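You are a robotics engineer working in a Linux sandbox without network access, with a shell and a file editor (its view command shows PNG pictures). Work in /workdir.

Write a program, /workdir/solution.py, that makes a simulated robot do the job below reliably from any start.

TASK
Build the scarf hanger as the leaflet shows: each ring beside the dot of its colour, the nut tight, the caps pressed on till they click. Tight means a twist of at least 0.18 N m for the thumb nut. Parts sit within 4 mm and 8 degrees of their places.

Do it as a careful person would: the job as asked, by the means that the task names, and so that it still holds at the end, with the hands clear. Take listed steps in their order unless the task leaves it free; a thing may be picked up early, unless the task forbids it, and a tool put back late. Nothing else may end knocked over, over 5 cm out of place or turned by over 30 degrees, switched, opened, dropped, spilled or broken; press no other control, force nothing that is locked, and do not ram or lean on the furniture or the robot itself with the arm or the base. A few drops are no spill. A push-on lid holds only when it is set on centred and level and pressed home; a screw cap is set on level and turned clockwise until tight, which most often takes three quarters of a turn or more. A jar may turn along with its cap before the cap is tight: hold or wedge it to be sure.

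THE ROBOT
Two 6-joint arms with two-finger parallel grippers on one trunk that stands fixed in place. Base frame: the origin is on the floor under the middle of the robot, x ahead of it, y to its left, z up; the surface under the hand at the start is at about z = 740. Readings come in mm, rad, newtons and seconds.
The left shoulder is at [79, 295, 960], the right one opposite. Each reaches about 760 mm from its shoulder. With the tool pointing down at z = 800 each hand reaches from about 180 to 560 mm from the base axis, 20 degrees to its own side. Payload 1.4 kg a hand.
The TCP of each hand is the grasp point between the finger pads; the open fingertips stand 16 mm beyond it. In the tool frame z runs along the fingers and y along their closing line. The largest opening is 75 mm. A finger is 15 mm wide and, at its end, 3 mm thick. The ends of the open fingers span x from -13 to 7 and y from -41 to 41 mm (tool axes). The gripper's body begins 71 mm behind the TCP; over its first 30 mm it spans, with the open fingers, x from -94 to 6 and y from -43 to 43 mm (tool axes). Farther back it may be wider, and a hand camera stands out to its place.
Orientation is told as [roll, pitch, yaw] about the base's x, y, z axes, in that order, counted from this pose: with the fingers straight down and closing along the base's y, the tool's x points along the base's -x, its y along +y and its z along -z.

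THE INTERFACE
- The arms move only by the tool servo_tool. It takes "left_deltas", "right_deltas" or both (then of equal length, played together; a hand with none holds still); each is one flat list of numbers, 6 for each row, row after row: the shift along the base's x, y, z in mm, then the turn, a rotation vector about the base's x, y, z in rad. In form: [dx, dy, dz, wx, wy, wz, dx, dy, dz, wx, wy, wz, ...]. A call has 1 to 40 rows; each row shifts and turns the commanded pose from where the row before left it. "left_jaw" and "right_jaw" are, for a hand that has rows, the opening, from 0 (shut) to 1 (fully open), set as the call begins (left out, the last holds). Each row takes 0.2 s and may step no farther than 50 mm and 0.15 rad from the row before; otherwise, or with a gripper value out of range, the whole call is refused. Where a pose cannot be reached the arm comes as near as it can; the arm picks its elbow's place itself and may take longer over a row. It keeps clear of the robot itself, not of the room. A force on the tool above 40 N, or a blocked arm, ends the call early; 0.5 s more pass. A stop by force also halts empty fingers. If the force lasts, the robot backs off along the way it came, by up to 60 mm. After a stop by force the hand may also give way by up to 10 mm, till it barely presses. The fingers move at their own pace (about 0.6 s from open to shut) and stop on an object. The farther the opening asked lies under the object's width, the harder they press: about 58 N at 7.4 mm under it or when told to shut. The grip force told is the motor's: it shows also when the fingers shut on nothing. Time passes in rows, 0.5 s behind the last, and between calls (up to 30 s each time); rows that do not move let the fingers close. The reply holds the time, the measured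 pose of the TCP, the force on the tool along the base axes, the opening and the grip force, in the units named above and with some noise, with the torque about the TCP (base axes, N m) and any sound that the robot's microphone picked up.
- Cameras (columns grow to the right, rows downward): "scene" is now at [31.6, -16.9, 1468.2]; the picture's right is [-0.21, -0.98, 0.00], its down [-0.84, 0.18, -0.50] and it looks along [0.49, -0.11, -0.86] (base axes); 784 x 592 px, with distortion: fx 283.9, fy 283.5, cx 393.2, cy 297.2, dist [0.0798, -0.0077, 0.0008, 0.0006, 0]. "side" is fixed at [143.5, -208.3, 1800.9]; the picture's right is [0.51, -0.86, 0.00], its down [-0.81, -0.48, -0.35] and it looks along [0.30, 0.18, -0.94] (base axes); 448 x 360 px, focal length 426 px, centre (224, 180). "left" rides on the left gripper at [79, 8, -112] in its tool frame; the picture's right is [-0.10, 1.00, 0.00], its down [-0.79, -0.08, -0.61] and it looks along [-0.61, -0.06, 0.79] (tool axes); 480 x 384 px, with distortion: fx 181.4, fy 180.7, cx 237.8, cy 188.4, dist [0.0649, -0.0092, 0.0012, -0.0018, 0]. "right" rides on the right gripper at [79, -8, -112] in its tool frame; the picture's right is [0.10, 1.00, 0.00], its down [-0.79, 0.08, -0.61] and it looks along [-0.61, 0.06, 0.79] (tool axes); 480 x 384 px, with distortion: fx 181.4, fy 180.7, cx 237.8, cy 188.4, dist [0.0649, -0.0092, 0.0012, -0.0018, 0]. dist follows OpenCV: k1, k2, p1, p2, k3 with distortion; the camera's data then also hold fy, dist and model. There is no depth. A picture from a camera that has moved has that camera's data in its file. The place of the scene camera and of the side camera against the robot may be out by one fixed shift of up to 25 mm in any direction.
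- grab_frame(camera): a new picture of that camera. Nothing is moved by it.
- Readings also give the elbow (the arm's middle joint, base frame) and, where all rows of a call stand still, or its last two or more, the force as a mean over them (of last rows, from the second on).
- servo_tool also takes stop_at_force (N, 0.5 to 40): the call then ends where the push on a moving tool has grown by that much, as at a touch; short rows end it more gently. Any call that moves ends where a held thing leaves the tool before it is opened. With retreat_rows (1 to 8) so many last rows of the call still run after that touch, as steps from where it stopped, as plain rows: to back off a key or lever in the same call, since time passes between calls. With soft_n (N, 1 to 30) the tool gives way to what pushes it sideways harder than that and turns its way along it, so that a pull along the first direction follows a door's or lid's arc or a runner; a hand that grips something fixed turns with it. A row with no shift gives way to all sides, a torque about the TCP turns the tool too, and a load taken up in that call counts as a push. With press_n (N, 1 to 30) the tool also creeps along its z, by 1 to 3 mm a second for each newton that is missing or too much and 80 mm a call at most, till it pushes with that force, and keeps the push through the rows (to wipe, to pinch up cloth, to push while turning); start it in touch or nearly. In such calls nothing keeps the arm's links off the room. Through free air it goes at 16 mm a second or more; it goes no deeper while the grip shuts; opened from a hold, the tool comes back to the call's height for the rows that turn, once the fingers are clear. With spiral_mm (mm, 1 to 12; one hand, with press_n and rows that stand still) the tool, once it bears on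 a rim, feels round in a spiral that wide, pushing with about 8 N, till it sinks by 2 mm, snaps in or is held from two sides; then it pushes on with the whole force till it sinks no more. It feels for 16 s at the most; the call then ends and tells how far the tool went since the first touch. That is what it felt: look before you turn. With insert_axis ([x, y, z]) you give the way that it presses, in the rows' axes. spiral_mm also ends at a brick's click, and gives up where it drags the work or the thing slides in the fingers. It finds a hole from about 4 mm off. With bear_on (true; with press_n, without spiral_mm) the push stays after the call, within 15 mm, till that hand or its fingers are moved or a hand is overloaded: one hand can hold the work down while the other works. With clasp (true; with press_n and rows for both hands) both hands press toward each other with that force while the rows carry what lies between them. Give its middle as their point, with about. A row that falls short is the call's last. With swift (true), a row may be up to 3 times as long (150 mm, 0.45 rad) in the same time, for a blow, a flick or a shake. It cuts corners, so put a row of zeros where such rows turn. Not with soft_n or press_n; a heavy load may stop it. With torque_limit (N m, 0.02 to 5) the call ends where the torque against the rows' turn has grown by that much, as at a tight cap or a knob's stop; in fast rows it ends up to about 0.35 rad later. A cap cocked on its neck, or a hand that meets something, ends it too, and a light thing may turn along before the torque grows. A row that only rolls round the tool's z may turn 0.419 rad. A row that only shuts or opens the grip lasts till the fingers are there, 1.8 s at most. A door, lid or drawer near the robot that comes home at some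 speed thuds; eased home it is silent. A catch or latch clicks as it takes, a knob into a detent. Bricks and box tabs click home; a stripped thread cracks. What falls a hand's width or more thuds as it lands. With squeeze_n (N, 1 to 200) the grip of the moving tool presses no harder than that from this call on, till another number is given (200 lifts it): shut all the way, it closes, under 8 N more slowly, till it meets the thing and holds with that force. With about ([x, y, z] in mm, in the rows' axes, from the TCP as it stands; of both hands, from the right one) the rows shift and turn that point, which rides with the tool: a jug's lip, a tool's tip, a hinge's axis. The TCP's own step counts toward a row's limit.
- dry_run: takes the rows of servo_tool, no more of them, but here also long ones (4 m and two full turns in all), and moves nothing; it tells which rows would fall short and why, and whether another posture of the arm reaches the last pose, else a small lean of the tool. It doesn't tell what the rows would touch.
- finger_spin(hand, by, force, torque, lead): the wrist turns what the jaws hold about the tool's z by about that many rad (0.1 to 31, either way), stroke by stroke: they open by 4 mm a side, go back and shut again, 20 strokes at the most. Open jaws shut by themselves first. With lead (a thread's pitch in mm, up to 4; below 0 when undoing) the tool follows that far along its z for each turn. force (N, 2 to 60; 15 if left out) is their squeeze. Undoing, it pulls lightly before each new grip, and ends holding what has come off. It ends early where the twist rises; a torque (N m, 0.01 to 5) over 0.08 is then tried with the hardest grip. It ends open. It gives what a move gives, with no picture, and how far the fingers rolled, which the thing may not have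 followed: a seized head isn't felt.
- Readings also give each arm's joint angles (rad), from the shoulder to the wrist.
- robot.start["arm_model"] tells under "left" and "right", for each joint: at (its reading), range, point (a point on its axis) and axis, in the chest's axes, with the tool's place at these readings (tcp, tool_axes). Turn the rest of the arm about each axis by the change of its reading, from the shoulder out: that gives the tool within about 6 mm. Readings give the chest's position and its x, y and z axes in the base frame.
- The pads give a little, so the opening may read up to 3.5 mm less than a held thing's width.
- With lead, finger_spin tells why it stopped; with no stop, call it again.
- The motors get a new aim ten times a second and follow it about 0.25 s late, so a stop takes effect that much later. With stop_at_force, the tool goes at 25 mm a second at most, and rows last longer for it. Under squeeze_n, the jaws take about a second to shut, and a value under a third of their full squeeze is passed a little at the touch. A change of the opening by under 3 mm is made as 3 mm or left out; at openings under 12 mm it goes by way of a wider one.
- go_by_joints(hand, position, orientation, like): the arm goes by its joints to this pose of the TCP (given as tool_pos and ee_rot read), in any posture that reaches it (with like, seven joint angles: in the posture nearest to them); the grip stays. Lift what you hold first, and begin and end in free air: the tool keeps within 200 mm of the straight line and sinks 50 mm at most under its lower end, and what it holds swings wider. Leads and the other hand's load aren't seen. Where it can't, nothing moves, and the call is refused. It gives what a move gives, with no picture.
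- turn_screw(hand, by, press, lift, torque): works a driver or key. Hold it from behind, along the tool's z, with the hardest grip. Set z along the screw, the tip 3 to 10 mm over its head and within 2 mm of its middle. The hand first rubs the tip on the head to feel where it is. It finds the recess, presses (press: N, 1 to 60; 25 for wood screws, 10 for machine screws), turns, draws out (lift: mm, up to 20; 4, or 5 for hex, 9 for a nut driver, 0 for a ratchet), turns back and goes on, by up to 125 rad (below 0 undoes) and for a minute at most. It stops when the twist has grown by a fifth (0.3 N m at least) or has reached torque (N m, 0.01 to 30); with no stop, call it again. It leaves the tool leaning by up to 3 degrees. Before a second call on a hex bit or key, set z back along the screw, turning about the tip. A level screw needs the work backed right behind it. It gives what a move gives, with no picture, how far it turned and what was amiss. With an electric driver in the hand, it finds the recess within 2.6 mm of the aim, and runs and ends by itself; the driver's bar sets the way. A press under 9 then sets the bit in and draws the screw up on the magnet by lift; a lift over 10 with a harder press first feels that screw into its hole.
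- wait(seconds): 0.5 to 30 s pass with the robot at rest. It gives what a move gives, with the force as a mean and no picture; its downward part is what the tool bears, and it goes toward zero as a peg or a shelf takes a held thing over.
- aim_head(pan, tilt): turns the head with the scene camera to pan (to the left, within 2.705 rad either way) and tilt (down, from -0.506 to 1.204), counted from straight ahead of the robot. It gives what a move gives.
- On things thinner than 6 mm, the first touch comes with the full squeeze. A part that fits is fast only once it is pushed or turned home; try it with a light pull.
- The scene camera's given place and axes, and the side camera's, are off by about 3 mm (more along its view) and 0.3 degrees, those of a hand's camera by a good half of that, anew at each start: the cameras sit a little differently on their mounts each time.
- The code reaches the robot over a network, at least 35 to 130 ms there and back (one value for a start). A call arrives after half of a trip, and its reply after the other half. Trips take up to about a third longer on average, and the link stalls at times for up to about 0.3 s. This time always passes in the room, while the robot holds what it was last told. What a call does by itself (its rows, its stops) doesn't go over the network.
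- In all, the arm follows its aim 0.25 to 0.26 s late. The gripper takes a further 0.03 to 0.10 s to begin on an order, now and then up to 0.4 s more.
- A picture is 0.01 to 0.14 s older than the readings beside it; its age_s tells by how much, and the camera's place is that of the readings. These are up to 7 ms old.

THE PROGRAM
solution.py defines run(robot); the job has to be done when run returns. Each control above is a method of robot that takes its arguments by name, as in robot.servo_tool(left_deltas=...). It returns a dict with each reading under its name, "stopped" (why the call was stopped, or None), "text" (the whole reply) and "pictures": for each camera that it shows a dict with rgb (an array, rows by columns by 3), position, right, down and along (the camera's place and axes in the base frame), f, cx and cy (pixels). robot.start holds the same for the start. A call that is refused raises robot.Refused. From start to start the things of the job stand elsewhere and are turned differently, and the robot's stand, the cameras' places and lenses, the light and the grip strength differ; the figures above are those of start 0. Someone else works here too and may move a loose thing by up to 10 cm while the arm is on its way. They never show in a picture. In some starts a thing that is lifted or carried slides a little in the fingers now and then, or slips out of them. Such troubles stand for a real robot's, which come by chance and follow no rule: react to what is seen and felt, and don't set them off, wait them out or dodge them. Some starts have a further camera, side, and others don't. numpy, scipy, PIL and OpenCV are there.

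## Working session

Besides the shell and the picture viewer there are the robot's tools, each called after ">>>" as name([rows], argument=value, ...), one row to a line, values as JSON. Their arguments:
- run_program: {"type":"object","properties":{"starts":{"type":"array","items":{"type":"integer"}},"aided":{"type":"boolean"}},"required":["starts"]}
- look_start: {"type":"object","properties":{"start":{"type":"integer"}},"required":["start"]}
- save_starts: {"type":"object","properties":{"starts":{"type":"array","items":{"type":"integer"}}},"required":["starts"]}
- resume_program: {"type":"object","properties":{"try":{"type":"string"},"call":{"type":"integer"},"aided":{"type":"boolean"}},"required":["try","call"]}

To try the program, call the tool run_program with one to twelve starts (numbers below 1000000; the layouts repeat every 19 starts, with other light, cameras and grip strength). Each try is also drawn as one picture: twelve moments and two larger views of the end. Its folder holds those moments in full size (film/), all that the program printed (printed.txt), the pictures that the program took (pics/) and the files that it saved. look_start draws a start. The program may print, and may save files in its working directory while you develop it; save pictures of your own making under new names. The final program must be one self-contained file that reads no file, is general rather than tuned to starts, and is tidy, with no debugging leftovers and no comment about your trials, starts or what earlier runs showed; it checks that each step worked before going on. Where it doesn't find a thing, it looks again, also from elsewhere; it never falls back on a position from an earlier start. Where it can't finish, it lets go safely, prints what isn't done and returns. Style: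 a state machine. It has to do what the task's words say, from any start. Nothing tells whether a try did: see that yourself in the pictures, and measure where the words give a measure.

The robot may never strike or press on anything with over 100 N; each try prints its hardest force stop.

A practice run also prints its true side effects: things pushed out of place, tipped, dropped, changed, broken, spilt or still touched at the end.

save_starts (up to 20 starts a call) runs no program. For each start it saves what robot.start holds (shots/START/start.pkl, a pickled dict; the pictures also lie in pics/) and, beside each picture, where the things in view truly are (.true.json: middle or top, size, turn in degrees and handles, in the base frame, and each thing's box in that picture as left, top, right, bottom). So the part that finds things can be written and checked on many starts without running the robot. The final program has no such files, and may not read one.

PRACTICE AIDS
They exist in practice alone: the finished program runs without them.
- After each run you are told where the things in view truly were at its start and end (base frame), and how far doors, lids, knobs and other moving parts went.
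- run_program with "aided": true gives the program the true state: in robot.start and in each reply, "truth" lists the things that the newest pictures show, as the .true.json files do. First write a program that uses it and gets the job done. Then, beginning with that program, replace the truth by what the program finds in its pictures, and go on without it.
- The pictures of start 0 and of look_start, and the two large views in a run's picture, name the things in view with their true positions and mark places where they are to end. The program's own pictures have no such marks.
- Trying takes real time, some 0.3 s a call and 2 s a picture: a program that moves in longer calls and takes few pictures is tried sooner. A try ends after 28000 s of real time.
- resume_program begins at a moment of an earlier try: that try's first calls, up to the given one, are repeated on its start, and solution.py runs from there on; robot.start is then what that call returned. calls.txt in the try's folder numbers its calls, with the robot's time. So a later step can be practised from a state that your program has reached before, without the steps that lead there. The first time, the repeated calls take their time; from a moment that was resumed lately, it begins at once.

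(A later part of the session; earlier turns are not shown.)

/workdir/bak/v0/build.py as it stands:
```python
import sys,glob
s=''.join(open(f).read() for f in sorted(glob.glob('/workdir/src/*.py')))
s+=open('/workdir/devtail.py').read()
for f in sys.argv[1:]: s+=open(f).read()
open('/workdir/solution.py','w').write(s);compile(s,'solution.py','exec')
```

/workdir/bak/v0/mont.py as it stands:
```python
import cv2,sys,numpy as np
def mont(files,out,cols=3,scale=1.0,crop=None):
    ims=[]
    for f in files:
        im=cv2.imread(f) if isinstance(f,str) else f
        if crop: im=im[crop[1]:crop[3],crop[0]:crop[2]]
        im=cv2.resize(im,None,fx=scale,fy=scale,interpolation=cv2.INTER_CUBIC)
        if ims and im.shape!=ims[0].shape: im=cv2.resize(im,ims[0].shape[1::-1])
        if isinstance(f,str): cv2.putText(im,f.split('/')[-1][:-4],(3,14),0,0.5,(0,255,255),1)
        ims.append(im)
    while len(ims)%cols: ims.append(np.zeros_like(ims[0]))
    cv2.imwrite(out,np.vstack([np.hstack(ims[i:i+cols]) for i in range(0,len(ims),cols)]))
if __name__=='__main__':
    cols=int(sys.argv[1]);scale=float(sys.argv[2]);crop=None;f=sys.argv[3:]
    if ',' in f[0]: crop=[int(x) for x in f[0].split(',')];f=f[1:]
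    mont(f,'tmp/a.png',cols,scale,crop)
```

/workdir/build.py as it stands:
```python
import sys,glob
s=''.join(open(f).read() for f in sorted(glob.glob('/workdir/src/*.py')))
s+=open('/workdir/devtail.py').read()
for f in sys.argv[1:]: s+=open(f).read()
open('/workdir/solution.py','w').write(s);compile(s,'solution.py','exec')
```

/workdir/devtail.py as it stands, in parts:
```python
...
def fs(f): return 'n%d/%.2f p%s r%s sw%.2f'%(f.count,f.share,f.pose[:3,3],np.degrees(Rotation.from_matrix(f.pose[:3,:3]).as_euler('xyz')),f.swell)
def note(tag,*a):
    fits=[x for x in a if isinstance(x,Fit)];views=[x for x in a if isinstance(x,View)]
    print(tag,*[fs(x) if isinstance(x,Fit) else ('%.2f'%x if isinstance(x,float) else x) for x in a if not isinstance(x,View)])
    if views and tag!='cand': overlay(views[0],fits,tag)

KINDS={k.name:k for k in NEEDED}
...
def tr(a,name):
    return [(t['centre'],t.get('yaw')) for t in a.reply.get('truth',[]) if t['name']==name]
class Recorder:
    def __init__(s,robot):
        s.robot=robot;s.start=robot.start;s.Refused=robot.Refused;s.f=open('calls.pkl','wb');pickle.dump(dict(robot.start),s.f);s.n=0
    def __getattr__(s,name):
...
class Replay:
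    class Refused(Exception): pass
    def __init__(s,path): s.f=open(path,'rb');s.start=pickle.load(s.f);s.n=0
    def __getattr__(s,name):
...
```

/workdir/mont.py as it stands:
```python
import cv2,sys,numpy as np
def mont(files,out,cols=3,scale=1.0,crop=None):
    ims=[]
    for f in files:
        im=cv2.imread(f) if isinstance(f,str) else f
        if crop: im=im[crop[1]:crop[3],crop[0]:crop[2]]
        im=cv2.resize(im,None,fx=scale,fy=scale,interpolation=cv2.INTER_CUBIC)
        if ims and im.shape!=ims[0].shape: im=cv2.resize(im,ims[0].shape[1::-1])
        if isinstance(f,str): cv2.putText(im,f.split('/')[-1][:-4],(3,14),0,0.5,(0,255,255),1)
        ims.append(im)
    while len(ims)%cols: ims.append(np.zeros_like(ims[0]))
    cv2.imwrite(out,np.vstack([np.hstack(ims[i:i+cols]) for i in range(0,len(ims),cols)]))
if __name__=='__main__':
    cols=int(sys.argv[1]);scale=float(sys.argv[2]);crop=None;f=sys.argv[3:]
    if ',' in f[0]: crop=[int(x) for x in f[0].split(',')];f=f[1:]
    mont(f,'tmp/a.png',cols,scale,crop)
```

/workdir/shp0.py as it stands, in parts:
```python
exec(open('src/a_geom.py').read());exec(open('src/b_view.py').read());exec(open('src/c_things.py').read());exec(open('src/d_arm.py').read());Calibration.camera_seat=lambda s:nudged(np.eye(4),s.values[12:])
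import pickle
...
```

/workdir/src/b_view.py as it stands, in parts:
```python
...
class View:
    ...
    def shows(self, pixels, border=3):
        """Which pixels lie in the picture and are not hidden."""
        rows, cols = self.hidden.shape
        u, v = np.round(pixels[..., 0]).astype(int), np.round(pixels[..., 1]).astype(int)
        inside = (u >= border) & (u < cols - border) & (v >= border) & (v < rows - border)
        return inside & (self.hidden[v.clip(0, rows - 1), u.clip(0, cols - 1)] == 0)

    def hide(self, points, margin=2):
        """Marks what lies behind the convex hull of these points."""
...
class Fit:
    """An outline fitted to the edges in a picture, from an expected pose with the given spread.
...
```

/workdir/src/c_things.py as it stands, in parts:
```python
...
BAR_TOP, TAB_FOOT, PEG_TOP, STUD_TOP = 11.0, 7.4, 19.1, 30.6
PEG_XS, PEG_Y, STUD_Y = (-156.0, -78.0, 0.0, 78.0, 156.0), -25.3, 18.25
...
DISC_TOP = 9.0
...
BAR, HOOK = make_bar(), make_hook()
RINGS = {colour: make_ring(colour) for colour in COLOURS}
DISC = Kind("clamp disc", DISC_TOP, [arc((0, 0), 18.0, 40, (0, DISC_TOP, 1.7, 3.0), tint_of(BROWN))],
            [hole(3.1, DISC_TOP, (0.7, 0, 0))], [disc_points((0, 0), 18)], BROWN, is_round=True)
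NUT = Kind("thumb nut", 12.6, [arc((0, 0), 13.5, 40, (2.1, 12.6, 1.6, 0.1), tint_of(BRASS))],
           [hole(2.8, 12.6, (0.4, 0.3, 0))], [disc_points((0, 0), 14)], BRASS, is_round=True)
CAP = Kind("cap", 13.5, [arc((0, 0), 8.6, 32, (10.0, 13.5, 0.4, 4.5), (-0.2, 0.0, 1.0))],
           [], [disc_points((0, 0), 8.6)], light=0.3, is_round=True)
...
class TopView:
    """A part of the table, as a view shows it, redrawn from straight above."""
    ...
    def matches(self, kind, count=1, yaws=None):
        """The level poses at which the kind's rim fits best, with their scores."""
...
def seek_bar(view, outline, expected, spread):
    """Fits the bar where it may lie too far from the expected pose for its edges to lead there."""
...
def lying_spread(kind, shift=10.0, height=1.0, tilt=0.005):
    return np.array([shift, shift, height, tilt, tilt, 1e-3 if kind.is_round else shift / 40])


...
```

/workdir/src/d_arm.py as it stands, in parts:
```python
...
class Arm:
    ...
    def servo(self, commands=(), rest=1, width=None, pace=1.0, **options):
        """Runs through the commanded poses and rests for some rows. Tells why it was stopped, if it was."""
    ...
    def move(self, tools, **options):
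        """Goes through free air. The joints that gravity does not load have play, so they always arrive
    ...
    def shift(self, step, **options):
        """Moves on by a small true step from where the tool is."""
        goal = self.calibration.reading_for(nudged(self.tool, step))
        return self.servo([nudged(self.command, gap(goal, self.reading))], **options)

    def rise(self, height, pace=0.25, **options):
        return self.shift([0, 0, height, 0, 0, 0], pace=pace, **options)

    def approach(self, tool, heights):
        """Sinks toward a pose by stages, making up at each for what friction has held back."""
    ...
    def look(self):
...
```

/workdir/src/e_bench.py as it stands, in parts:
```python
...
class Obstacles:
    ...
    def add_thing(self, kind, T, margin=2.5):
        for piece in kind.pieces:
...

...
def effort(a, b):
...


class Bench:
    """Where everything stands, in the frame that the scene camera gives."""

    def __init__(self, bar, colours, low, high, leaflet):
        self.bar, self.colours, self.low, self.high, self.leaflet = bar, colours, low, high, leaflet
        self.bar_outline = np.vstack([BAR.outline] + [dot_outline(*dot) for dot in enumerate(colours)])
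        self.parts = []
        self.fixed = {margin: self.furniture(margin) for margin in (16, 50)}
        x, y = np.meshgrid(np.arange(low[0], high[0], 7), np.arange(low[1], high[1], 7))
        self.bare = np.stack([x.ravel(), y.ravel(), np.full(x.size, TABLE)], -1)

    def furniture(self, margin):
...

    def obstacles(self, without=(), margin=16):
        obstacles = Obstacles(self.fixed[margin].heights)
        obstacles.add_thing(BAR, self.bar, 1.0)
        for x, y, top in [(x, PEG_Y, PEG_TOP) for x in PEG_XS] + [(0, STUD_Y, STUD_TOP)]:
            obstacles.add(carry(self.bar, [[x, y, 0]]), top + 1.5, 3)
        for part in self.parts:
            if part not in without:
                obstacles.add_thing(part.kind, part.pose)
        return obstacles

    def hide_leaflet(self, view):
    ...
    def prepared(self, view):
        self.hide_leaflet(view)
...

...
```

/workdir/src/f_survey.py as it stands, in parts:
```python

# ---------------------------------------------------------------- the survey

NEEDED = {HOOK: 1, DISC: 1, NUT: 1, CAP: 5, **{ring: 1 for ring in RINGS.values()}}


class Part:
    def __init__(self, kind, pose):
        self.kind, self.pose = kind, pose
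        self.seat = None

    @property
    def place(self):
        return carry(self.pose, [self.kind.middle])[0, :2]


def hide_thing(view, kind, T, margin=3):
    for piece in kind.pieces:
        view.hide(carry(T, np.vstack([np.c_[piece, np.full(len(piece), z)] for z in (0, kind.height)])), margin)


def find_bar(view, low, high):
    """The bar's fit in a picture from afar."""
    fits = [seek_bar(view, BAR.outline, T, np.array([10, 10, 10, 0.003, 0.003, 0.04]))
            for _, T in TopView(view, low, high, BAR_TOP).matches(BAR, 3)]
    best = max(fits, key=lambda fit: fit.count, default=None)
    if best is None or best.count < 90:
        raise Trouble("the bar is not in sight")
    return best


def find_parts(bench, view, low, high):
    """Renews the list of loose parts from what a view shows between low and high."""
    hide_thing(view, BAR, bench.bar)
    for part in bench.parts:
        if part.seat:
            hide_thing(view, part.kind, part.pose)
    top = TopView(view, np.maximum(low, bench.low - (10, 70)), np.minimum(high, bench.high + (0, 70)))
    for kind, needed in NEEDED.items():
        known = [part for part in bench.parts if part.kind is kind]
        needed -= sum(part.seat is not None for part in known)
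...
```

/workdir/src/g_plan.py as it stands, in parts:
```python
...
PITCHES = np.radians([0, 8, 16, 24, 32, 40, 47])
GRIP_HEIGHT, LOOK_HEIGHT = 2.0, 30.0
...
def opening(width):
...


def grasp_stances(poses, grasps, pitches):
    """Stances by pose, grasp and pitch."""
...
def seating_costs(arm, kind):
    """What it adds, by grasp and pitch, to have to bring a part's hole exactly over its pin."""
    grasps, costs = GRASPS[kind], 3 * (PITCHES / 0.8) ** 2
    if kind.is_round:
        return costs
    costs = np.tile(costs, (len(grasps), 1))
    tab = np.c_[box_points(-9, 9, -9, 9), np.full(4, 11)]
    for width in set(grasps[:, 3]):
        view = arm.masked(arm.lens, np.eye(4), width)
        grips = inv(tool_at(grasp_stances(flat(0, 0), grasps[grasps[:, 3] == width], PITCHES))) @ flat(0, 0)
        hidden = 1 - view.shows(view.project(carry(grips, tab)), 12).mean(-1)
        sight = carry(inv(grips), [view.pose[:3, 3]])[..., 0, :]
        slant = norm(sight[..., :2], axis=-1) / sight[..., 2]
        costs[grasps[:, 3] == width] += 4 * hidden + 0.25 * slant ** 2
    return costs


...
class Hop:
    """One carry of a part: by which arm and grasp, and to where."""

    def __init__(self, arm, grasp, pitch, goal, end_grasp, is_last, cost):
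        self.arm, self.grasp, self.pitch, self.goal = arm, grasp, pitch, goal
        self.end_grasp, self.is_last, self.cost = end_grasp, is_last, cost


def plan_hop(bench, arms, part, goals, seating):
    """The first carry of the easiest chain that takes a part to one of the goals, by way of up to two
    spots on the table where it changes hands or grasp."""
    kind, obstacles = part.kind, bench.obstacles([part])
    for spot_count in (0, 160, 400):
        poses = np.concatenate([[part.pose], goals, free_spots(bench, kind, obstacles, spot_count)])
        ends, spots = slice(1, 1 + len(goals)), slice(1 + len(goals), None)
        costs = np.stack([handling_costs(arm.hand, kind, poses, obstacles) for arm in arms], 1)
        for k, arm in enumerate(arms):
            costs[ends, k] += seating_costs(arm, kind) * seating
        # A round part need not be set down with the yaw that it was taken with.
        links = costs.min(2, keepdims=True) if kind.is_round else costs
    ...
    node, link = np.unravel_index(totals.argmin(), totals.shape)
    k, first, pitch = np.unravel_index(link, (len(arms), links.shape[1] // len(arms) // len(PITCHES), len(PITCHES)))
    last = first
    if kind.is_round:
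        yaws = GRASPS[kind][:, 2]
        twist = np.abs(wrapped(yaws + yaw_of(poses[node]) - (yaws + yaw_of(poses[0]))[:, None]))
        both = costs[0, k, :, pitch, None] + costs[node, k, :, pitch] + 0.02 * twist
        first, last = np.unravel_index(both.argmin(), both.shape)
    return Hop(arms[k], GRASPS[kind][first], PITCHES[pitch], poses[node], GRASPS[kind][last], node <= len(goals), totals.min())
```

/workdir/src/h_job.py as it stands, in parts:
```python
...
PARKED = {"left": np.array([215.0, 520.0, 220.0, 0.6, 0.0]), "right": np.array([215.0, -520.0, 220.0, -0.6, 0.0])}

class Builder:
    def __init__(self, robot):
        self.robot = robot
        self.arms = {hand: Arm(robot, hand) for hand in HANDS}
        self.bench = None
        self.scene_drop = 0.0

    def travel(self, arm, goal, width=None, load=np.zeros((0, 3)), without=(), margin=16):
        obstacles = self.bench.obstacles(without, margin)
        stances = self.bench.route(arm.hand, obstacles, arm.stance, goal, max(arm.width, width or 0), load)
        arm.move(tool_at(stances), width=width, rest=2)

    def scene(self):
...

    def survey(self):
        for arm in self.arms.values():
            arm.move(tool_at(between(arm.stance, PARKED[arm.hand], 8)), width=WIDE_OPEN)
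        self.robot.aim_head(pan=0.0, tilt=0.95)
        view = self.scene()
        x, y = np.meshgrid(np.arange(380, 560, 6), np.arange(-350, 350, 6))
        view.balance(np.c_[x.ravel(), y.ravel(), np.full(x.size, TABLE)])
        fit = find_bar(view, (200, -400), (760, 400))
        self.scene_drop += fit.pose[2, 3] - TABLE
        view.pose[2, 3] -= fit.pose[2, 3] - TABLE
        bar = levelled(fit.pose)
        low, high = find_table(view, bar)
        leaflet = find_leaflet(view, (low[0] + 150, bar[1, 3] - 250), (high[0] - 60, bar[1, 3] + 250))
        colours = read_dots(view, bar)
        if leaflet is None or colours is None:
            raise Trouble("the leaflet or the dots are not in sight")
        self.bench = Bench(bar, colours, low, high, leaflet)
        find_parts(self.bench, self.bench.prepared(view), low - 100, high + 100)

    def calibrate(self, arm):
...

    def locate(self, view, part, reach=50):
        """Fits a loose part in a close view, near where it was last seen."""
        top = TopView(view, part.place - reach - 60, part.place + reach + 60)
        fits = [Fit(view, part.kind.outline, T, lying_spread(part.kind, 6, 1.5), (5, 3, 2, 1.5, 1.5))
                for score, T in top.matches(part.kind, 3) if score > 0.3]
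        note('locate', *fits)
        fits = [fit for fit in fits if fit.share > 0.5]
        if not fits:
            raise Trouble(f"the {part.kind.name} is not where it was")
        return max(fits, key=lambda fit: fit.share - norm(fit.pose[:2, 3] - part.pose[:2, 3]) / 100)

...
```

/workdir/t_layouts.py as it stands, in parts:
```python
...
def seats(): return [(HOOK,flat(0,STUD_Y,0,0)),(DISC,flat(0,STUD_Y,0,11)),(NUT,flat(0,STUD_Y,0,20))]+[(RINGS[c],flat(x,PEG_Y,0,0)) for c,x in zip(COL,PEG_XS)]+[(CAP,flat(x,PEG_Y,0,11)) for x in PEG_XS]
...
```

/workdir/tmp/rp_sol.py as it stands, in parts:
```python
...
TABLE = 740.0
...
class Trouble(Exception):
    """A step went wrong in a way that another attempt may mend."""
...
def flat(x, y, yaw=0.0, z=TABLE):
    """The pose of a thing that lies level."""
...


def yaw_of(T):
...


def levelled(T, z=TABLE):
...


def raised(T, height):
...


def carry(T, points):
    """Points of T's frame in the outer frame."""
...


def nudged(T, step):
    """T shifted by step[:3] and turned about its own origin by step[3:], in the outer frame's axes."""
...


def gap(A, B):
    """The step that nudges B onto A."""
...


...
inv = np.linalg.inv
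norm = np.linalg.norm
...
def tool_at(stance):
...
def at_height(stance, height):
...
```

```bash
cd /workdir; R=runs/013_start4; python3 mont.py 3 0.7 120,60,840,600 $R/o015* $R/o016* $R/o030* $R/o035* $R/o053* $R/o060* $R/o061* $R/o062* $R/o063*; cp tmp/a.png tmp/b.png; python3 mont.py 3 1 $(ls runs/013_start14/pics/*left.png | tail -1) $(ls $R/pics/*left.png | sed -n 9,10p) ; tail -4 $R/calls.txt | cut -c1-300
```

```text
119 191.0 s grab_frame
120 192.7 s servo_tool
121 192.8 s grab_frame
122 194.7 s servo_tool
```

View /workdir/tmp/b.png

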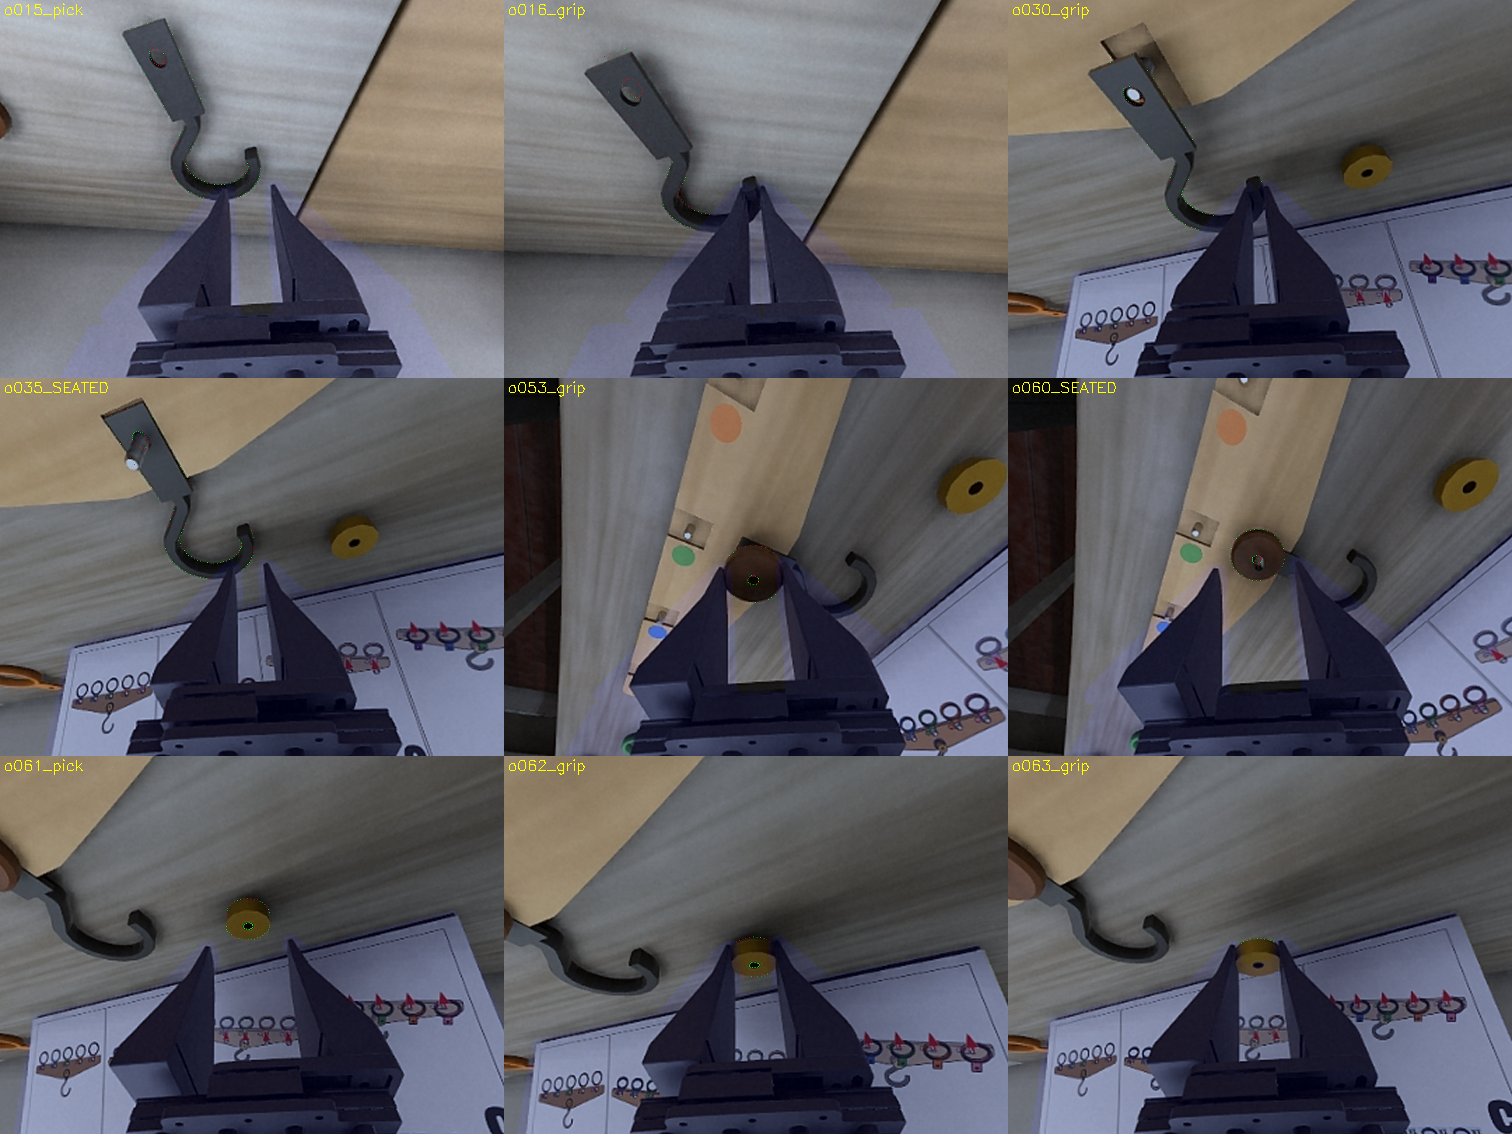

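View /workdir/tmp/a.png

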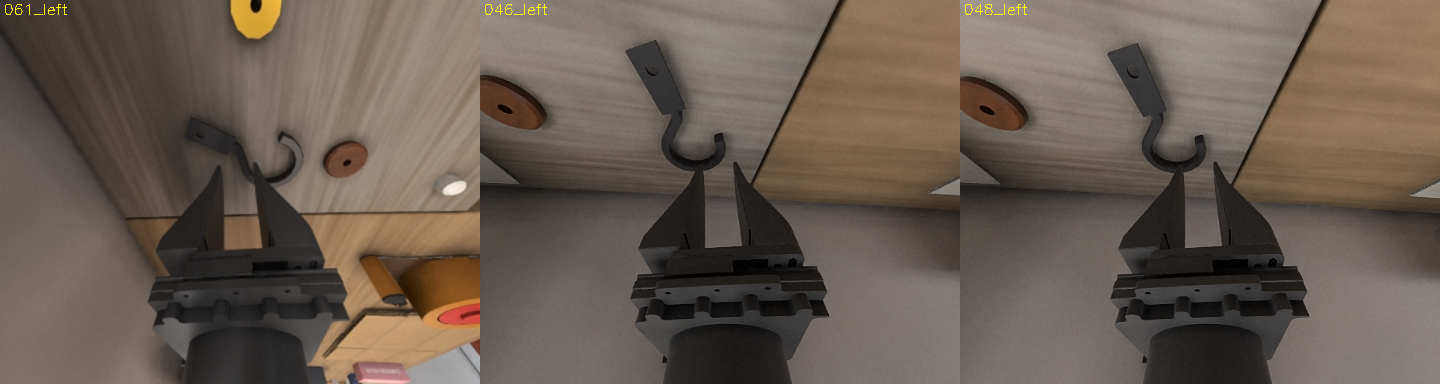

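```bash
cd /workdir; python3 - <<'E'
import re
s=open('src/b_view.py').read()
s+='''        self.score = np.minimum(strength[self.agree] / 0.2, 1).sum() - np.sum((gap(self.pose, expected) / spread) ** 2) / 2


def best_fit(view, outline, expected, spread, tries=14):
    """The best of the fits from several beginnings, as edges lead only from near by."""
    steps = np.random.default_rng(0).normal(size=(tries, 6)) * spread * (np.arange(tries) > 0)[:, None]
    fits = [Fit(view, outline, expected, spread, (4, 2.5, 1.5, 1.5), begin) for begin in nudged(expected, steps)]
    return max(fits, key=lambda fit: fit.score)
'''
open('src/b_view.py','w').write(s)

s=open('src/e_bench.py').read()
s=s.replace('''class Bench:
    """Where everything stands, in the frame that the scene camera gives."""
''','''class Part:
    """A part that lies loose."""

    def __init__(self, kind, pose):
        self.kind, self.pose = kind, pose

    @property
    def place(self):
        return carry(self.pose, [self.kind.middle])[0, :2]


class Seat:
    """Where a part belongs, in the bar's frame, and how high over that it meets the tip of its pin."""

    def __init__(self, kind, x, y, z, lift):
        self.kind, self.pose, self.lift = kind, flat(x, y, 0, z), lift
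        self.filled = self.done = False


def seats_in_order(colours):
    return ([Seat(HOOK, 0, STUD_Y, 0, STUD_TOP - TAB_FOOT), Seat(DISC, 0, STUD_Y, BAR_TOP, STUD_TOP - BAR_TOP),
             Seat(NUT, 0, STUD_Y, BAR_TOP + DISC_TOP, STUD_TOP - BAR_TOP - DISC_TOP)]
            + [Seat(RINGS[colour], x, PEG_Y, 0, PEG_TOP - TAB_FOOT) for x, colour in zip(PEG_XS, colours)]
            + [Seat(CAP, x, PEG_Y, BAR_TOP, PEG_TOP - BAR_TOP) for x in PEG_XS])


def hide_thing(view, kind, T, margin=3):
    for piece in kind.pieces:
        view.hide(carry(T, np.vstack([np.c_[piece, np.full(len(piece), z)] for z in (0, kind.height)])), margin)


class Bench:
    """Where everything stands, in the frame that the scene camera gives."""
''')
s=s.replace("        self.parts = []\n","        self.parts, self.seats = [], seats_in_order(colours)\n")
s=s.replace('''    def obstacles(self, without=(), margin=16):''','''    def seated(self):
        return [(seat.kind, self.bar @ seat.pose) for seat in self.seats if seat.filled]

    def things(self, without=None):
        return self.seated() + [(part.kind, part.pose) for part in self.parts if part is not without]

    def obstacles(self, without=None, margin=16):''')
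s=s.replace('''        for part in self.parts:
            if part not in without:
                obstacles.add_thing(part.kind, part.pose)
        return obstacles
''','''        for kind, T in self.things(without):
            obstacles.add_thing(kind, T)
        return obstacles

    def fit_bar(self, view, held=()):
        """The bar's fit in a view, near its known pose and leaving out what parts cover."""
        hidden = view.hidden.copy()
        for kind, T in self.things() + list(held):
            hide_thing(view, kind, T, 2)
        fit = best_fit(view, self.bar_outline, self.bar, np.array([3, 3, 1.5, 0.005, 0.005, 0.015]), 6)
        note("bar", fit, view)
        view.hidden = hidden
        return fit
''')
open('src/e_bench.py','w').write(s)

open('src/f_survey.py','w').write('''

# ---------------------------------------------------------------- the survey

def find_bar(view, low, high):
    """The bar's fit in a picture from afar."""
    fits = [seek_bar(view, BAR.outline, T, np.array([10, 10, 10, 0.003, 0.003, 0.04]))
            for _, T in TopView(view, low, high, BAR_TOP).matches(BAR, 3)]
    best = max(fits, key=lambda fit: fit.count, default=None)
    if best is None or best.count < 90:
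        raise Trouble("the bar is not in sight")
    return best


def find_parts(bench, view, low, high):
    """Renews the list of loose parts from what a view shows between low and high."""
    for kind, T in [(BAR, bench.bar)] + bench.seated():
        hide_thing(view, kind, T)
    top = TopView(view, np.maximum(low, bench.low - (10, 70)), np.minimum(high, bench.high + (0, 70)))
    wanted, parts = [seat.kind for seat in bench.seats if not seat.filled], []
    for kind in dict.fromkeys(wanted):
        found = []
        for score, T in top.matches(kind, wanted.count(kind) + 2):
            fit = Fit(view, kind.outline, T, lying_spread(kind, 4), (2.5, 1.5, 1.5))
            note("cand", kind.name, float(score), fit)
            if score > (0.7 if kind is CAP else 0.38):
                found.append((score + fit.share / 2, Part(kind, levelled(fit.pose))))
        found = [part for _, part in sorted(found, key=lambda pair: -pair[0])]
        for part in bench.parts:
            if part.kind is kind and not top.shows(part.place) and all(
                    norm(part.place - other.place) > 12 for other in found):
                found.append(part)
        parts += found[:wanted.count(kind)]
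    bench.parts = parts
''')
s=open('src/g_plan.py').read()
s=s.replace("bench.obstacles([part])","bench.obstacles(part)")
s=s.replace('''    def __init__(self, arm, grasp, pitch, goal, end_grasp, is_last, cost):
        self.arm, self.grasp, self.pitch, self.goal = arm, grasp, pitch, goal''','''    def __init__(self, part, arm, grasp, pitch, goal, end_grasp, is_last, cost):
        self.part, self.arm, self.grasp, self.pitch, self.goal = part, arm, grasp, pitch, goal''')
s=s.replace("return Hop(arms[k],","return Hop(part, arms[k],")
open('src/g_plan.py','w').write(s)

s=open('src/h_job.py').read()
s=s.replace('''    def travel(self, arm, goal, width=None, load=np.zeros((0, 3)), without=(), margin=16):
        obstacles = self.bench.obstacles(without, margin)''','''    def travel(self, arm, goal, width=None, load=np.zeros((0, 3)), margin=16):
        obstacles = self.bench.obstacles(margin=margin)''')
s=s.replace("    def survey(self):","    def first_survey(self):")
i=s.index("    def locate(self")
s=s[:i]+'''    def look(self, arm):
        return self.bench.prepared(arm.look())

    def park(self):
        for arm in self.arms.values():
            if effort(arm.stance, PARKED[arm.hand]) > 30:
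                self.travel(arm, PARKED[arm.hand])

    def survey(self):
        self.park()
        bench, view = self.bench, self.bench.prepared(self.scene())
        find_parts(bench, view, bench.low - 100, bench.high + 100)

    def pick(self):
        hop, part = self.hop, self.hop.part
        arm, kind = hop.arm, part.kind
        stance = grasp_stances(part.pose, hop.grasp[None], [hop.pitch])[0, 0]
        self.travel(arm, at_height(stance, LOOK_HEIGHT), width=opening(hop.grasp[3]))
        view = self.look(arm)
        fit = best_fit(view, kind.outline, part.pose, lying_spread(kind, 3.5, 1.5), 24)
        note("pick", kind.name, fit, view, gap(fit.pose, part.pose)[:3])
        if fit.share < 0.45:
            raise Trouble(f"the {kind.name} is not where it was")
        lying = levelled(fit.pose, fit.pose[2, 3])
        tool = tool_at(grasp_stances(lying, hop.grasp[None], [hop.pitch])[0, 0])
        arm.approach(tool, (14, 6, 0))
        arm.servo(width=0, rest=4)
        note("shut", gap(arm.tool, tool), arm.width, arm.reply[arm.hand + "_grip_force"])
        if not -4.5 < arm.width - hop.grasp[3] < 3:
            raise Trouble(f"the fingers did not close on the {kind.name}")
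        self.bench.parts.remove(part)
        self.hold = Hold(arm, kind, hop.grasp, lying, self.look(arm))
        arm.rise(22)

    def carry_to(self, lift):
        stance = grasp_stances(self.hop.goal, self.hop.end_grasp[None], [self.hop.pitch])[0, 0]
        self.travel(self.hop.arm, stance + (0, 0, lift, 0, 0), load=self.hold.load())

    def lay(self):
        hold, arm = self.hold, self.hold.arm
        self.carry_to(20)
        arm.rise(TABLE - hold.pose[2, 3] - 1)
        self.bench.parts.append(Part(hold.kind, levelled(hold.pose)))
        self.release()

    def release(self):
        arm = self.hold.arm
        arm.servo(width=self.hold.width + 12, rest=3)
        self.hold = None
        arm.rise(32)

    def sight(self, seat):
        """Where the held part has to go, by a new picture of it and of the bar."""
        hold, view = self.hold, self.look(self.hold.arm)
        hold.check(view)
        fit = self.bench.fit_bar(view, [(hold.kind, hold.pose)])
        if fit.share < 0.5:
            raise Trouble("the bar is not where it was")
        self.bench.bar = levelled(fit.pose)
        x, y, z = (fit.pose @ seat.pose)[:3, 3]
        goal = flat(x, y, yaw_of(hold.pose if hold.kind.is_round else fit.pose), z)
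        note("sight", gap(hold.pose, goal)[:3], np.degrees(gap(hold.pose, goal)[3:]))
        return goal

    def align(self, seat):
        hold, arm = self.hold, self.hold.arm
        arm.move([raised(self.sight(seat) @ inv(hold.grip), seat.lift + 7)])
        for height in (4.5, 2):
            miss = gap(raised(self.sight(seat), seat.lift + height), hold.pose)
            arm.shift(miss * [0.8, 0.8, 1, 0, 0, 0], pace=0.1)
        return self.sight(seat)
'''
s=s.replace('''class Builder:
''','''class Hold:
    """A part in a hand. Its grip is its pose in the tool's frame."""

    def __init__(self, arm, kind, grasp, lying, view):
        self.arm, self.kind, self.width = arm, kind, grasp[3]
        self.pivot = flat(*grasp[:2], 0, 0)
        self.outline = kind.outline - np.r_[grasp[:2], np.zeros(9)]
        self.grip = inv(arm.tool) @ lying
        self.grip[1, 3] -= (self.grip @ self.pivot)[1, 3]
        self.grip = self.taken = self.fitted(view, self.grip, [1.5, 1.5, 0.2, 0.003, 0.003, 0.06])

    @property
    def pose(self):
        return self.arm.tool @ self.grip

    def load(self):
        rim = self.kind.rim[::4, :2]
        return carry(self.grip, np.c_[rim, np.zeros(len(rim))])

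    def fitted(self, view, grip, spread):
        spread = np.array(spread) * [1, 1, 1, 1, 1, 0.01 if self.kind.is_round else 1]
        fit = best_fit(view, self.outline, self.arm.tool @ grip @ self.pivot, spread)
        g = gap(fit.pose, self.arm.tool @ grip @ self.pivot)
        note("grip", fit, view, g[:3], np.degrees(g[3:]), self.arm.width)
        return inv(self.arm.tool) @ fit.pose @ inv(self.pivot)

    def check(self, view):
        self.grip = self.fitted(view, self.taken, [1.0, 1.0, 0.3, 0.006, 0.006, 0.02])


class Builder:
''')
s=s.replace("        self.bench = None\n","        self.bench = self.hop = self.hold = None\n")
open('src/h_job.py','w').write(s)

s=open('devtail.py').read()
i=s.index("KINDS=");j=s.index("def tr(")
s=s[:i]+'''KINDS={k.name:k for k in [HOOK,DISC,NUT,CAP,BAR,*RINGS.values()]}
class _P(pickle.Pickler):
    def persistent_id(s,o):
        if isinstance(o,Kind): return o.name
        if o is s.robot: return '@robot'
        if isinstance(o,type) and o.__module__==__name__: return '@c'+o.__name__
        if isinstance(o,type(note)) and o.__module__==__name__: return '@c'+o.__name__
    def reducer_override(s,o):
        if type(o).__module__==__name__ and not isinstance(o,type): return _new,(type(o),),o.__dict__
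        return NotImplemented
def _new(c): return object.__new__(c)
class _U(pickle.Unpickler):
    def persistent_load(s,i): return s.robot if i=='@robot' else globals()[i[2:]] if i[:2]=='@c' else KINDS[i]
def save_state(b,name=None):
    n=getattr(b.robot,'n',0)+getattr(b.robot,'base',0)
    with open(name or 's%d.pkl'%n,'wb') as f:
        p=_P(f);p.robot=b.robot;fx=b.bench.fixed;b.bench.fixed=None;p.dump((n,{k:v for k,v in b.__dict__.items() if not callable(v)}));b.bench.fixed=fx
    print('SAVED',n)
def load_state(robot,name):
    u=_U(open(name,'rb'));u.robot=robot;n,d=u.load();robot.base=n;b=_new(Builder);b.__dict__.update(d)
    b.bench.fixed={m:b.bench.furniture(m) for m in (16,50)};return b
'''+s[j:]
s=s.replace("    print(tag,*[fs(x)","    if tag not in QUIET: print(tag,*[fs(x)").replace("_N=[0]\n","_N=[0];QUIET={'cand','  lag'}\n")
s=s.replace("s.f=open('calls.pkl','wb');","s.base=0;s.f=open('calls.pkl','wb');").replace("s.start=pickle.load(s.f);s.n=0","s.start=pickle.load(s.f);s.n=0;s.base=0")
open('devtail.py','w').write(s)
E
cat > x4.py <<'E'
def F(a): return np.array(a.reply.get(a.hand+'_mean force',a.reply[a.hand+'_ft_force']))
def fetch(b,seat):
    for k in range(8):
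        try:
            if k: b.survey()
            hops=[plan_hop(b.bench,list(b.arms.values()),p,(b.bench.bar@seat.pose)[None],True) for p in b.bench.parts if p.kind is seat.kind]
            b.hop=hop=min(hops,key=lambda h:h.cost)
            print('HOP',seat.kind.name,hop.arm.hand,hop.grasp,hop.pitch,hop.goal[:3,3],hop.is_last,hop.cost)
            b.pick()
            if hop.is_last: b.carry_to(seat.lift+12);return
            b.lay()
        except Trouble as e:
            print('TROUBLE',e);b.hold=None;b.hop.arm.servo(width=b.hop.arm.width+10,rest=3);b.hop.arm.rise(30)
def put(b,seat):
    a=b.hold.arm;goal=b.align(seat);lift=seat.lift
    h=lambda:gap(b.hold.pose,goal)[:3]
    a.rise(lift-5-h()[2],pace=.08,rest=3);print('SUNK',lift-5,h(),F(a))
    if h()[2]>lift-3.2: print('BLOCKED');return False
    a.rise(-1-h()[2],pace=.1,rest=3);print('DOWN',h(),F(a));b.sight(seat)
    return True
def leave(b,seat):
    a=b.hold.arm;b.release();seat.filled=True;v=b.look(a);f=b.bench.fit_bar(v)
    r=Fit(v,seat.kind.outline,f.pose@seat.pose,[.5,.5,3,.1,.1,.1]);g=gap(inv(f.pose)@r.pose,seat.pose);note('SEATED',r,v,g[:3],np.degrees(g[3:]))
E
cat > x5.py <<'E'
def run(robot):
    robot=Recorder(robot);b=Builder(robot);b.first_survey()
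    for a in b.arms.values(): b.calibrate(a)
    save_state(b)
    for seat in b.bench.seats[:3]:
        b.survey();fetch(b,seat);save_state(b)
        if seat.kind is NUT: b.align(seat);save_state(b);return
        if not put(b,seat): save_state(b);return
        leave(b,seat);save_state(b)
E
python3 build.py x4.py x5.py
```

```text
(no output)
```

>>> run_program(starts=[14,4])

```text
start 14: the program crashed; ended at 274 s after 93 calls; force stops 0; side effects: none; picture: runs/014_start14/film.png
truly, at the start (base frame, mm): hanger bar middle [440.0, -3.0, 755.0], turned -90.0 degrees; hanger ring middle [484.0, -406.0, 746.0], turned 9.0 degrees; hanger ring middle [609.0, -337.0, 746.0], turned -119.0 degrees; hanger ring middle [396.0, -277.0, 746.0], turned 19.0 degrees; hanger ring middle [369.0, -402.0, 746.0], turned -150.0 degrees; hanger ring middle [497.0, -303.0, 746.0], turned -86.0 degrees; hanger hook middle [603.0, 378.0, 746.0], turned 63.0 degrees; clamp disc middle [455.0, 393.0, 744.0], turned -165.0 degrees; thumb nut middle [540.0, 289.0, 746.0], turned 11.0 degrees; ring cap middle [359.0, 172.0, 747.0], turned 24.0 degrees; ring cap middle [566.0, 238.0, 747.0], turned -81.0 degrees; ring cap middle [343.0, 338.0, 747.0], turned 68.0 degrees; ring cap middle [468.0, 260.0, 747.0], turned 81.0 degrees; ring cap middle [349.0, 425.0, 747.0], turned -90.0 degrees; red tape gun middle [224.0, 584.0, 769.0], turned 10.0 degrees; leaflet middle [625.0, -21.0, 888.0], turned -94.0 degrees
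truly, at the end (base frame, mm): hanger bar middle [440.0, -3.0, 755.0], turned -90.0 degrees; hanger ring middle [484.0, -406.0, 746.0], turned 9.0 degrees; hanger ring middle [609.0, -337.0, 746.0], turned -119.0 degrees; hanger ring middle [396.0, -277.0, 746.0], turned 19.0 degrees; hanger ring middle [369.0, -402.0, 746.0], turned -150.0 degrees; hanger ring middle [497.0, -303.0, 746.0], turned -86.0 degrees; hanger hook middle [350.0, -1.0, 746.0], turned -163.0 degrees; clamp disc middle [455.0, 393.0, 744.0], turned -165.0 degrees; thumb nut middle [533.0, 284.0, 746.0], turned 4.0 degrees; ring cap middle [359.0, 172.0, 747.0], turned 24.0 degrees; ring cap middle [566.0, 238.0, 747.0], turned -81.0 degrees; ring cap middle [343.0, 338.0, 747.0], turned 68.0 degrees; ring cap middle [468.0, 260.0, 747.0], turned 81.0 degrees; ring cap middle [349.0, 425.0, 747.0], turned -90.0 degrees; rolled undercap middle [210.0, -625.0, 775.0], turned -90.0 degrees; lip balm middle [290.0, -625.0, 772.0], turned -90.0 degrees
truly, parts that move: brown carton right wall turns from 90 (shut) to 0 (open) degrees: 2 at the start, 2 to 2 on the way, 2 at the end
hook n79/0.68 p[647.08 345.48 739.51] r[-0.18  0.09 61.94] sw-0.07 [ 0.97  1.21 -0.49]
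  stage 6 [-0.11 -0.85  0.19]
  stage 0 [ 0.77 -0.67  1.97]
shut [ 0.87 -0.78  0.76 -0.   -0.    0.  ] 8.90 56.60
grip n57/0.66 p[562.93 376.55 739.5 ] r[-0.03 -0.01 64.77] sw-0.03 [-0.33  0.73 -0.01] [-0.01 -0.03  2.83] 8.90
HOP hook left [24.32 63.71  1.4   7.8 ] 0.5585053606381855 [462.96 -16.12 740.  ] True 3.64737868309021
pick hook n51/0.37 p[332.14  22.35 740.25] r[   0.08   -0.1  -153.79] sw0.06 [ 0.76 -0.57  0.25]
TROUBLE the hook is not where it was
HOP hook left [24.32 63.71  1.4   7.8 ] 0.5585053606381855 [462.96 -16.12 740.  ] True 3.64737868309021
pick hook n49/0.35 p[336.03  23.62 740.26] r[  -0.14   -0.1  -157.07] sw0.08 [4.43 0.11 0.26]
TROUBLE the hook is not where it was
HOP hook left [24.32 63.71  1.4   7.8 ] 0.5585053606381855 [462.96 -16.12 740.  ] True 3.64737868309021
pick hook n56/0.40 p[331.55  23.45 740.82] r[   0.1    -0.13 -153.78] sw0.04 [0.09 0.35 0.82]
TROUBLE the hook is not where it was
HOP hook left [24.32 63.71  1.4   7.8 ] 0.5585053606381855 [462.96 -16.12 740.  ] True 3.64737868309021
pick hook n50/0.36 p[331.67  24.03 740.73] r[   0.4    -0.05 -154.1 ] sw-0.03 [0.24 0.82 0.73]
TROUBLE the hook is not where it was
HOP hook left [24.32 63.71  1.4   7.8 ] 0.5585053606381855 [462.96 -16.12 740.  ] True 3.64737868309021
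pick hook n52/0.37 p[334.19  23.36 740.41] r[  -0.07   -0.06 -155.75] sw0.04 [ 2.89 -0.15  0.41]
TROUBLE the hook is not where it was
HOP hook left [24.32 63.71  1.4   7.8 ] 0.5585053606381855 [462.96 -16.12 740.  ] True 3.64737868309021
pick hook n63/0.45 p[335.22  23.19 740.14] r[  -0.05   -0.07 -156.49] sw0.04 [3.57 0.3  0.14]
TROUBLE the hook is not where it was
HOP hook left [24.32 63.71  1.4   7.8 ] 0.5585053606381855 [462.96 -16.12 740.  ] True 3.64737868309021
pick hook n53/0.38 p[334.75  24.73 740.76] r[   0.07   -0.2  -156.41] sw-0.01 [3.21 1.74 0.76]
TROUBLE the hook is not where it was
SAVED 93
Traceback (most recent call last):
  File "solution.py", line 1308, in run
    if not put(b,seat): save_state(b);return
           ~~~^^^^^^^^
  File "solution.py", line 1292, in put
    a=b.hold.arm;goal=b.align(seat);lift=seat.lift
      ^^^^^^^^^^
AttributeError: 'NoneType' object has no attribute 'arm'

start 4: the program ran to its end; ended at 216 s after 113 calls; force stops 0; side effects: hanger nut is still touched; picture: runs/014_start4/film.png
truly, at the start (base frame, mm): hanger bar middle [300.0, 2.0, 755.0], turned -90.0 degrees; hanger ring middle [409.0, -441.0, 746.0], turned -98.0 degrees; hanger ring middle [514.0, -327.0, 746.0], turned -66.0 degrees; hanger ring middle [307.0, -310.0, 746.0], turned 8.0 degrees; hanger ring middle [241.0, -430.0, 746.0], turned -9.0 degrees; hanger ring middle [401.0, -306.0, 746.0], turned 173.0 degrees; hanger hook middle [483.0, 387.0, 746.0], turned -67.0 degrees; clamp disc middle [485.0, 269.0, 744.0], turned -32.0 degrees; thumb nut middle [410.0, 89.0, 746.0], turned 44.0 degrees; ring cap middle [310.0, 300.0, 747.0], turned -158.0 degrees; ring cap middle [250.0, 280.0, 747.0], turned -122.0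 degrees; ring cap middle [262.0, 357.0, 747.0], turned 88.0 degrees; ring cap middle [370.0, 230.0, 747.0], turned -27.0 degrees; ring cap middle [349.0, 353.0, 747.0], turned 45.0 degrees; rolled undercap middle [110.0, -625.0, 775.0], turned -90.0 degrees; leaflet middle [528.0, 2.0, 888.0], turned -90.0 degrees
truly, at the end (base frame, mm): hanger bar middle [300.0, 2.0, 755.0], turned -90.0 degrees; hanger ring middle [409.0, -441.0, 746.0], turned -98.0 degrees; hanger ring middle [514.0, -327.0, 746.0], turned -66.0 degrees; hanger ring middle [307.0, -310.0, 746.0], turned 8.0 degrees; hanger ring middle [241.0, -430.0, 746.0], turned -9.0 degrees; hanger ring middle [401.0, -306.0, 746.0], turned 173.0 degrees; hanger hook middle [362.0, 0.0, 746.0], turned -91.0 degrees; clamp disc middle [319.0, 1.0, 756.0], turned -45.0 degrees; thumb nut middle [319.0, 1.0, 778.0], turned 54.0 degrees; ring cap middle [310.0, 300.0, 747.0], turned -158.0 degrees; ring cap middle [250.0, 280.0, 747.0], turned -122.0 degrees; ring cap middle [262.0, 357.0, 747.0], turned 88.0 degrees; ring cap middle [370.0, 230.0, 747.0], turned -27.0 degrees; ring cap middle [349.0, 353.0, 747.0], turned 45.0 degrees; leaflet middle [528.0, 2.0, 888.0], turned -90.0 degrees; lip balm middle [190.0, -625.0, 772.0], turned -90.0 degrees
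  0.03 -0.15] [-0.12  0.28  0.  ] 32.30
bar n194/0.85 p[299.46  -4.37 739.43] r[ -0.33  -0.2  -90.18] sw0.02
sight [ 0.41  0.53 26.53] [ 0.43 -0.13  0.  ]
grip n37/0.79 p[318.55  -4.72 776.28] r[ 0.13 -0.11 -5.73] sw-0.14 [ 0.02  0.05 -0.2 ] [-0.12  0.25 -0.  ] 32.30
bar n193/0.84 p[299.6   -4.39 739.61] r[ -0.31  -0.26 -90.04] sw0.02
sight [ 0.64 -0.37 25.78] [ 0.12 -0.12  0.  ]
grip n36/0.77 p[317.9   -3.68 771.85] r[ 0.34  0.02 -5.74] sw-0.18 [ 0.    0.03 -0.16] [-0.11  0.25 -0.  ] 32.30
bar n198/0.87 p[299.8   -4.01 739.63] r[ -0.37  -0.17 -90.04] sw0.02
sight [-0.22  0.31 21.33] [ 0.34 -0.01 -0.  ]
SUNK 14.600000000000001 [-1.16  0.09 14.05] [ 0.59 -0.41  0.32]
DOWN [-0.35 -0.67  0.87] [-0.15  0.29  2.34]
grip n23/0.49 p[317.49  -4.5  751.5 ] r[ 0.34 -0.22 -5.74] sw-0.43 [-0.28  0.19 -0.04] [-0.01  0.04 -0.  ] 32.30
bar n175/0.82 p[299.94  -4.3  739.4 ] r[ -0.41  -0.24 -90.03] sw0.06
sight [-0.78 -0.24  1.23] [ 0.32 -0.26  0.  ]
bar n203/0.89 p[299.68  -4.96 740.01] r[ -0.23  -0.26 -90.06] sw0.02
SEATED n31/0.48 p[317.93  -5.17 751.24] r[  0.09  -1.19 -90.1 ] sw-0.01 [ 0.25 -0.04  0.3 ] [ 0.31 -0.94 -0.04]
SAVED 95
HOP thumb nut left [ 0.    0.   -0.31 28.  ] 0.4188790204786391 [318.19  -4.31 760.  ] True 2.3707783222198486
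pick thumb nut n56/0.88 p[407.07  85.27 739.57] r[-0.03 -0.    0.  ] sw-0.13 [-1.82  1.74 -0.43]
  stage 6 [0.2  0.56 0.75]
  stage 0 [ 0.39 -0.61  1.24]
shut [-0.08 -0.32  0.45  0.   -0.   -0.  ] 25.00 60.20
grip n39/0.85 p[406.39  85.29 739.59] r[-0.02 -0.05  0.  ] sw-0.07 [-0.6   0.28  0.01] [-0.02 -0.05  0.  ] 25.00
SAVED 106
grip n30/0.65 p[316.26  -0.95 777.71] r[0.4  0.48 5.82] sw-0.10 [-0.18  0.03  0.04] [-0.02 -0.02  0.  ] 25.00
bar n183/0.80 p[300.    -3.38 739.87] r[ -0.67   0.08 -90.13] sw0.08
sight [-2.22  2.5  18.06] [ 0.35  0.52 -0.  ]
grip n32/0.70 p[319.6   -1.96 776.09] r[ 0.05 -0.19  5.92] sw-0.12 [ 0.08 -0.07 -0.06] [-0.05 -0.05  0.  ] 25.00
bar n184/0.83 p[299.73  -3.26 739.71] r[ -0.67   0.05 -90.12] sw0.09
sight [ 1.39  1.36 16.6 ] [ 0.07 -0.18  0.  ]
grip n31/0.67 p[317.81  -3.54 775.21] r[ 0.05 -0.21  5.69] sw-0.11 [ 0.06 -0.04 -0.05] [-0.04 -0.06  0.  ] 25.00
bar n175/0.78 p[299.59  -3.28 739.6 ] r[ -0.67   0.11 -90.12] sw0.08
sight [-0.26 -0.18 15.83] [ 0.07 -0.2   0.  ]
grip n31/0.67 p[317.2   -3.58 772.1 ] r[ 0.1  -0.06  5.69] sw-0.09 [-0.12  0.01  0.02] [-0.05 -0.01  0.  ] 25.00
bar n171/0.77 p[299.74  -3.04 739.55] r[ -0.76   0.13 -90.04] sw0.12
sight [-1.05 -0.49 12.79] [ 0.11 -0.05  0.  ]
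SAVED 113
```

```bash
cd /workdir; R=runs/014_start14; grep -n "HOP\|TROUBLE\|pick" $R/printed.txt | head -8 | cut -c1-150; ls $R/o0* | sed -n '15,22p'; python3 mont.py 3 0.75 150,0,820,500 $(ls $R/o0* | sed -n '15,20p')
python3 - <<'E'
s=open('src/g_plan.py').read()
s=s.replace('''    if kind.is_round:
        return costs
    costs = np.tile''','''    if kind.is_round:
        return np.where((PITCHES > 0) & (kind is NUT), 99, costs)
    costs = np.tile''')
open('src/g_plan.py','w').write(s)
E
cat > x6.py <<'E'
def run(robot):
    robot=Recorder(robot);b=load_state(robot,'/workdir/runs/014_start4/s95.pkl');seat=b.bench.seats[2]
    b.survey();fetch(b,seat);goal=b.align(seat);b.goal=goal;save_state(b);a=b.hold.arm;h=lambda:gap(b.hold.pose,goal)[:3]
    for to in (10,8,6,4):
        a.rise(-2,pace=.05,rest=3);print('SUNK',to,h(),F(a));save_state(b)
    b.sight(seat)
    r=robot.finger_spin(hand=a.hand,by=6.28,lead=1.0);a.note(r);a.command=a.reading;print(r['text'][:900]);print(h(),a.width,a.stance)
    note('after',b.look(a))
E
python3 build.py x4.py x6.py
```

```text
30:HOP hook left [-13.09  88.95   0.56   7.8 ] 0.0 [347.53  31.51 740.  ] False 4.647378653287888
31:pick hook n79/0.68 p[647.08 345.48 739.51] r[-0.18  0.09 61.94] sw-0.07 [ 0.97  1.21 -0.49]
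36:HOP hook left [24.32 63.71  1.4   7.8 ] 0.5585053606381855 [462.96 -16.12 740.  ] True 3.64737868309021
37:pick hook n51/0.37 p[332.14  22.35 740.25] r[   0.08   -0.1  -153.79] sw0.06 [ 0.76 -0.57  0.25]
38:TROUBLE the hook is not where it was
39:HOP hook left [24.32 63.71  1.4   7.8 ] 0.5585053606381855 [462.96 -16.12 740.  ] True 3.64737868309021
40:pick hook n49/0.35 p[336.03  23.62 740.26] r[  -0.14   -0.1  -157.07] sw0.08 [4.43 0.11 0.26]
41:TROUBLE the hook is not where it was
runs/014_start14/o015_pick.png
runs/014_start14/o016_grip.png
runs/014_start14/o017_pick.png
runs/014_start14/o018_pick.png
runs/014_start14/o019_pick.png
runs/014_start14/o020_pick.png
runs/014_start14/o021_pick.png
runs/014_start14/o022_pick.png
```

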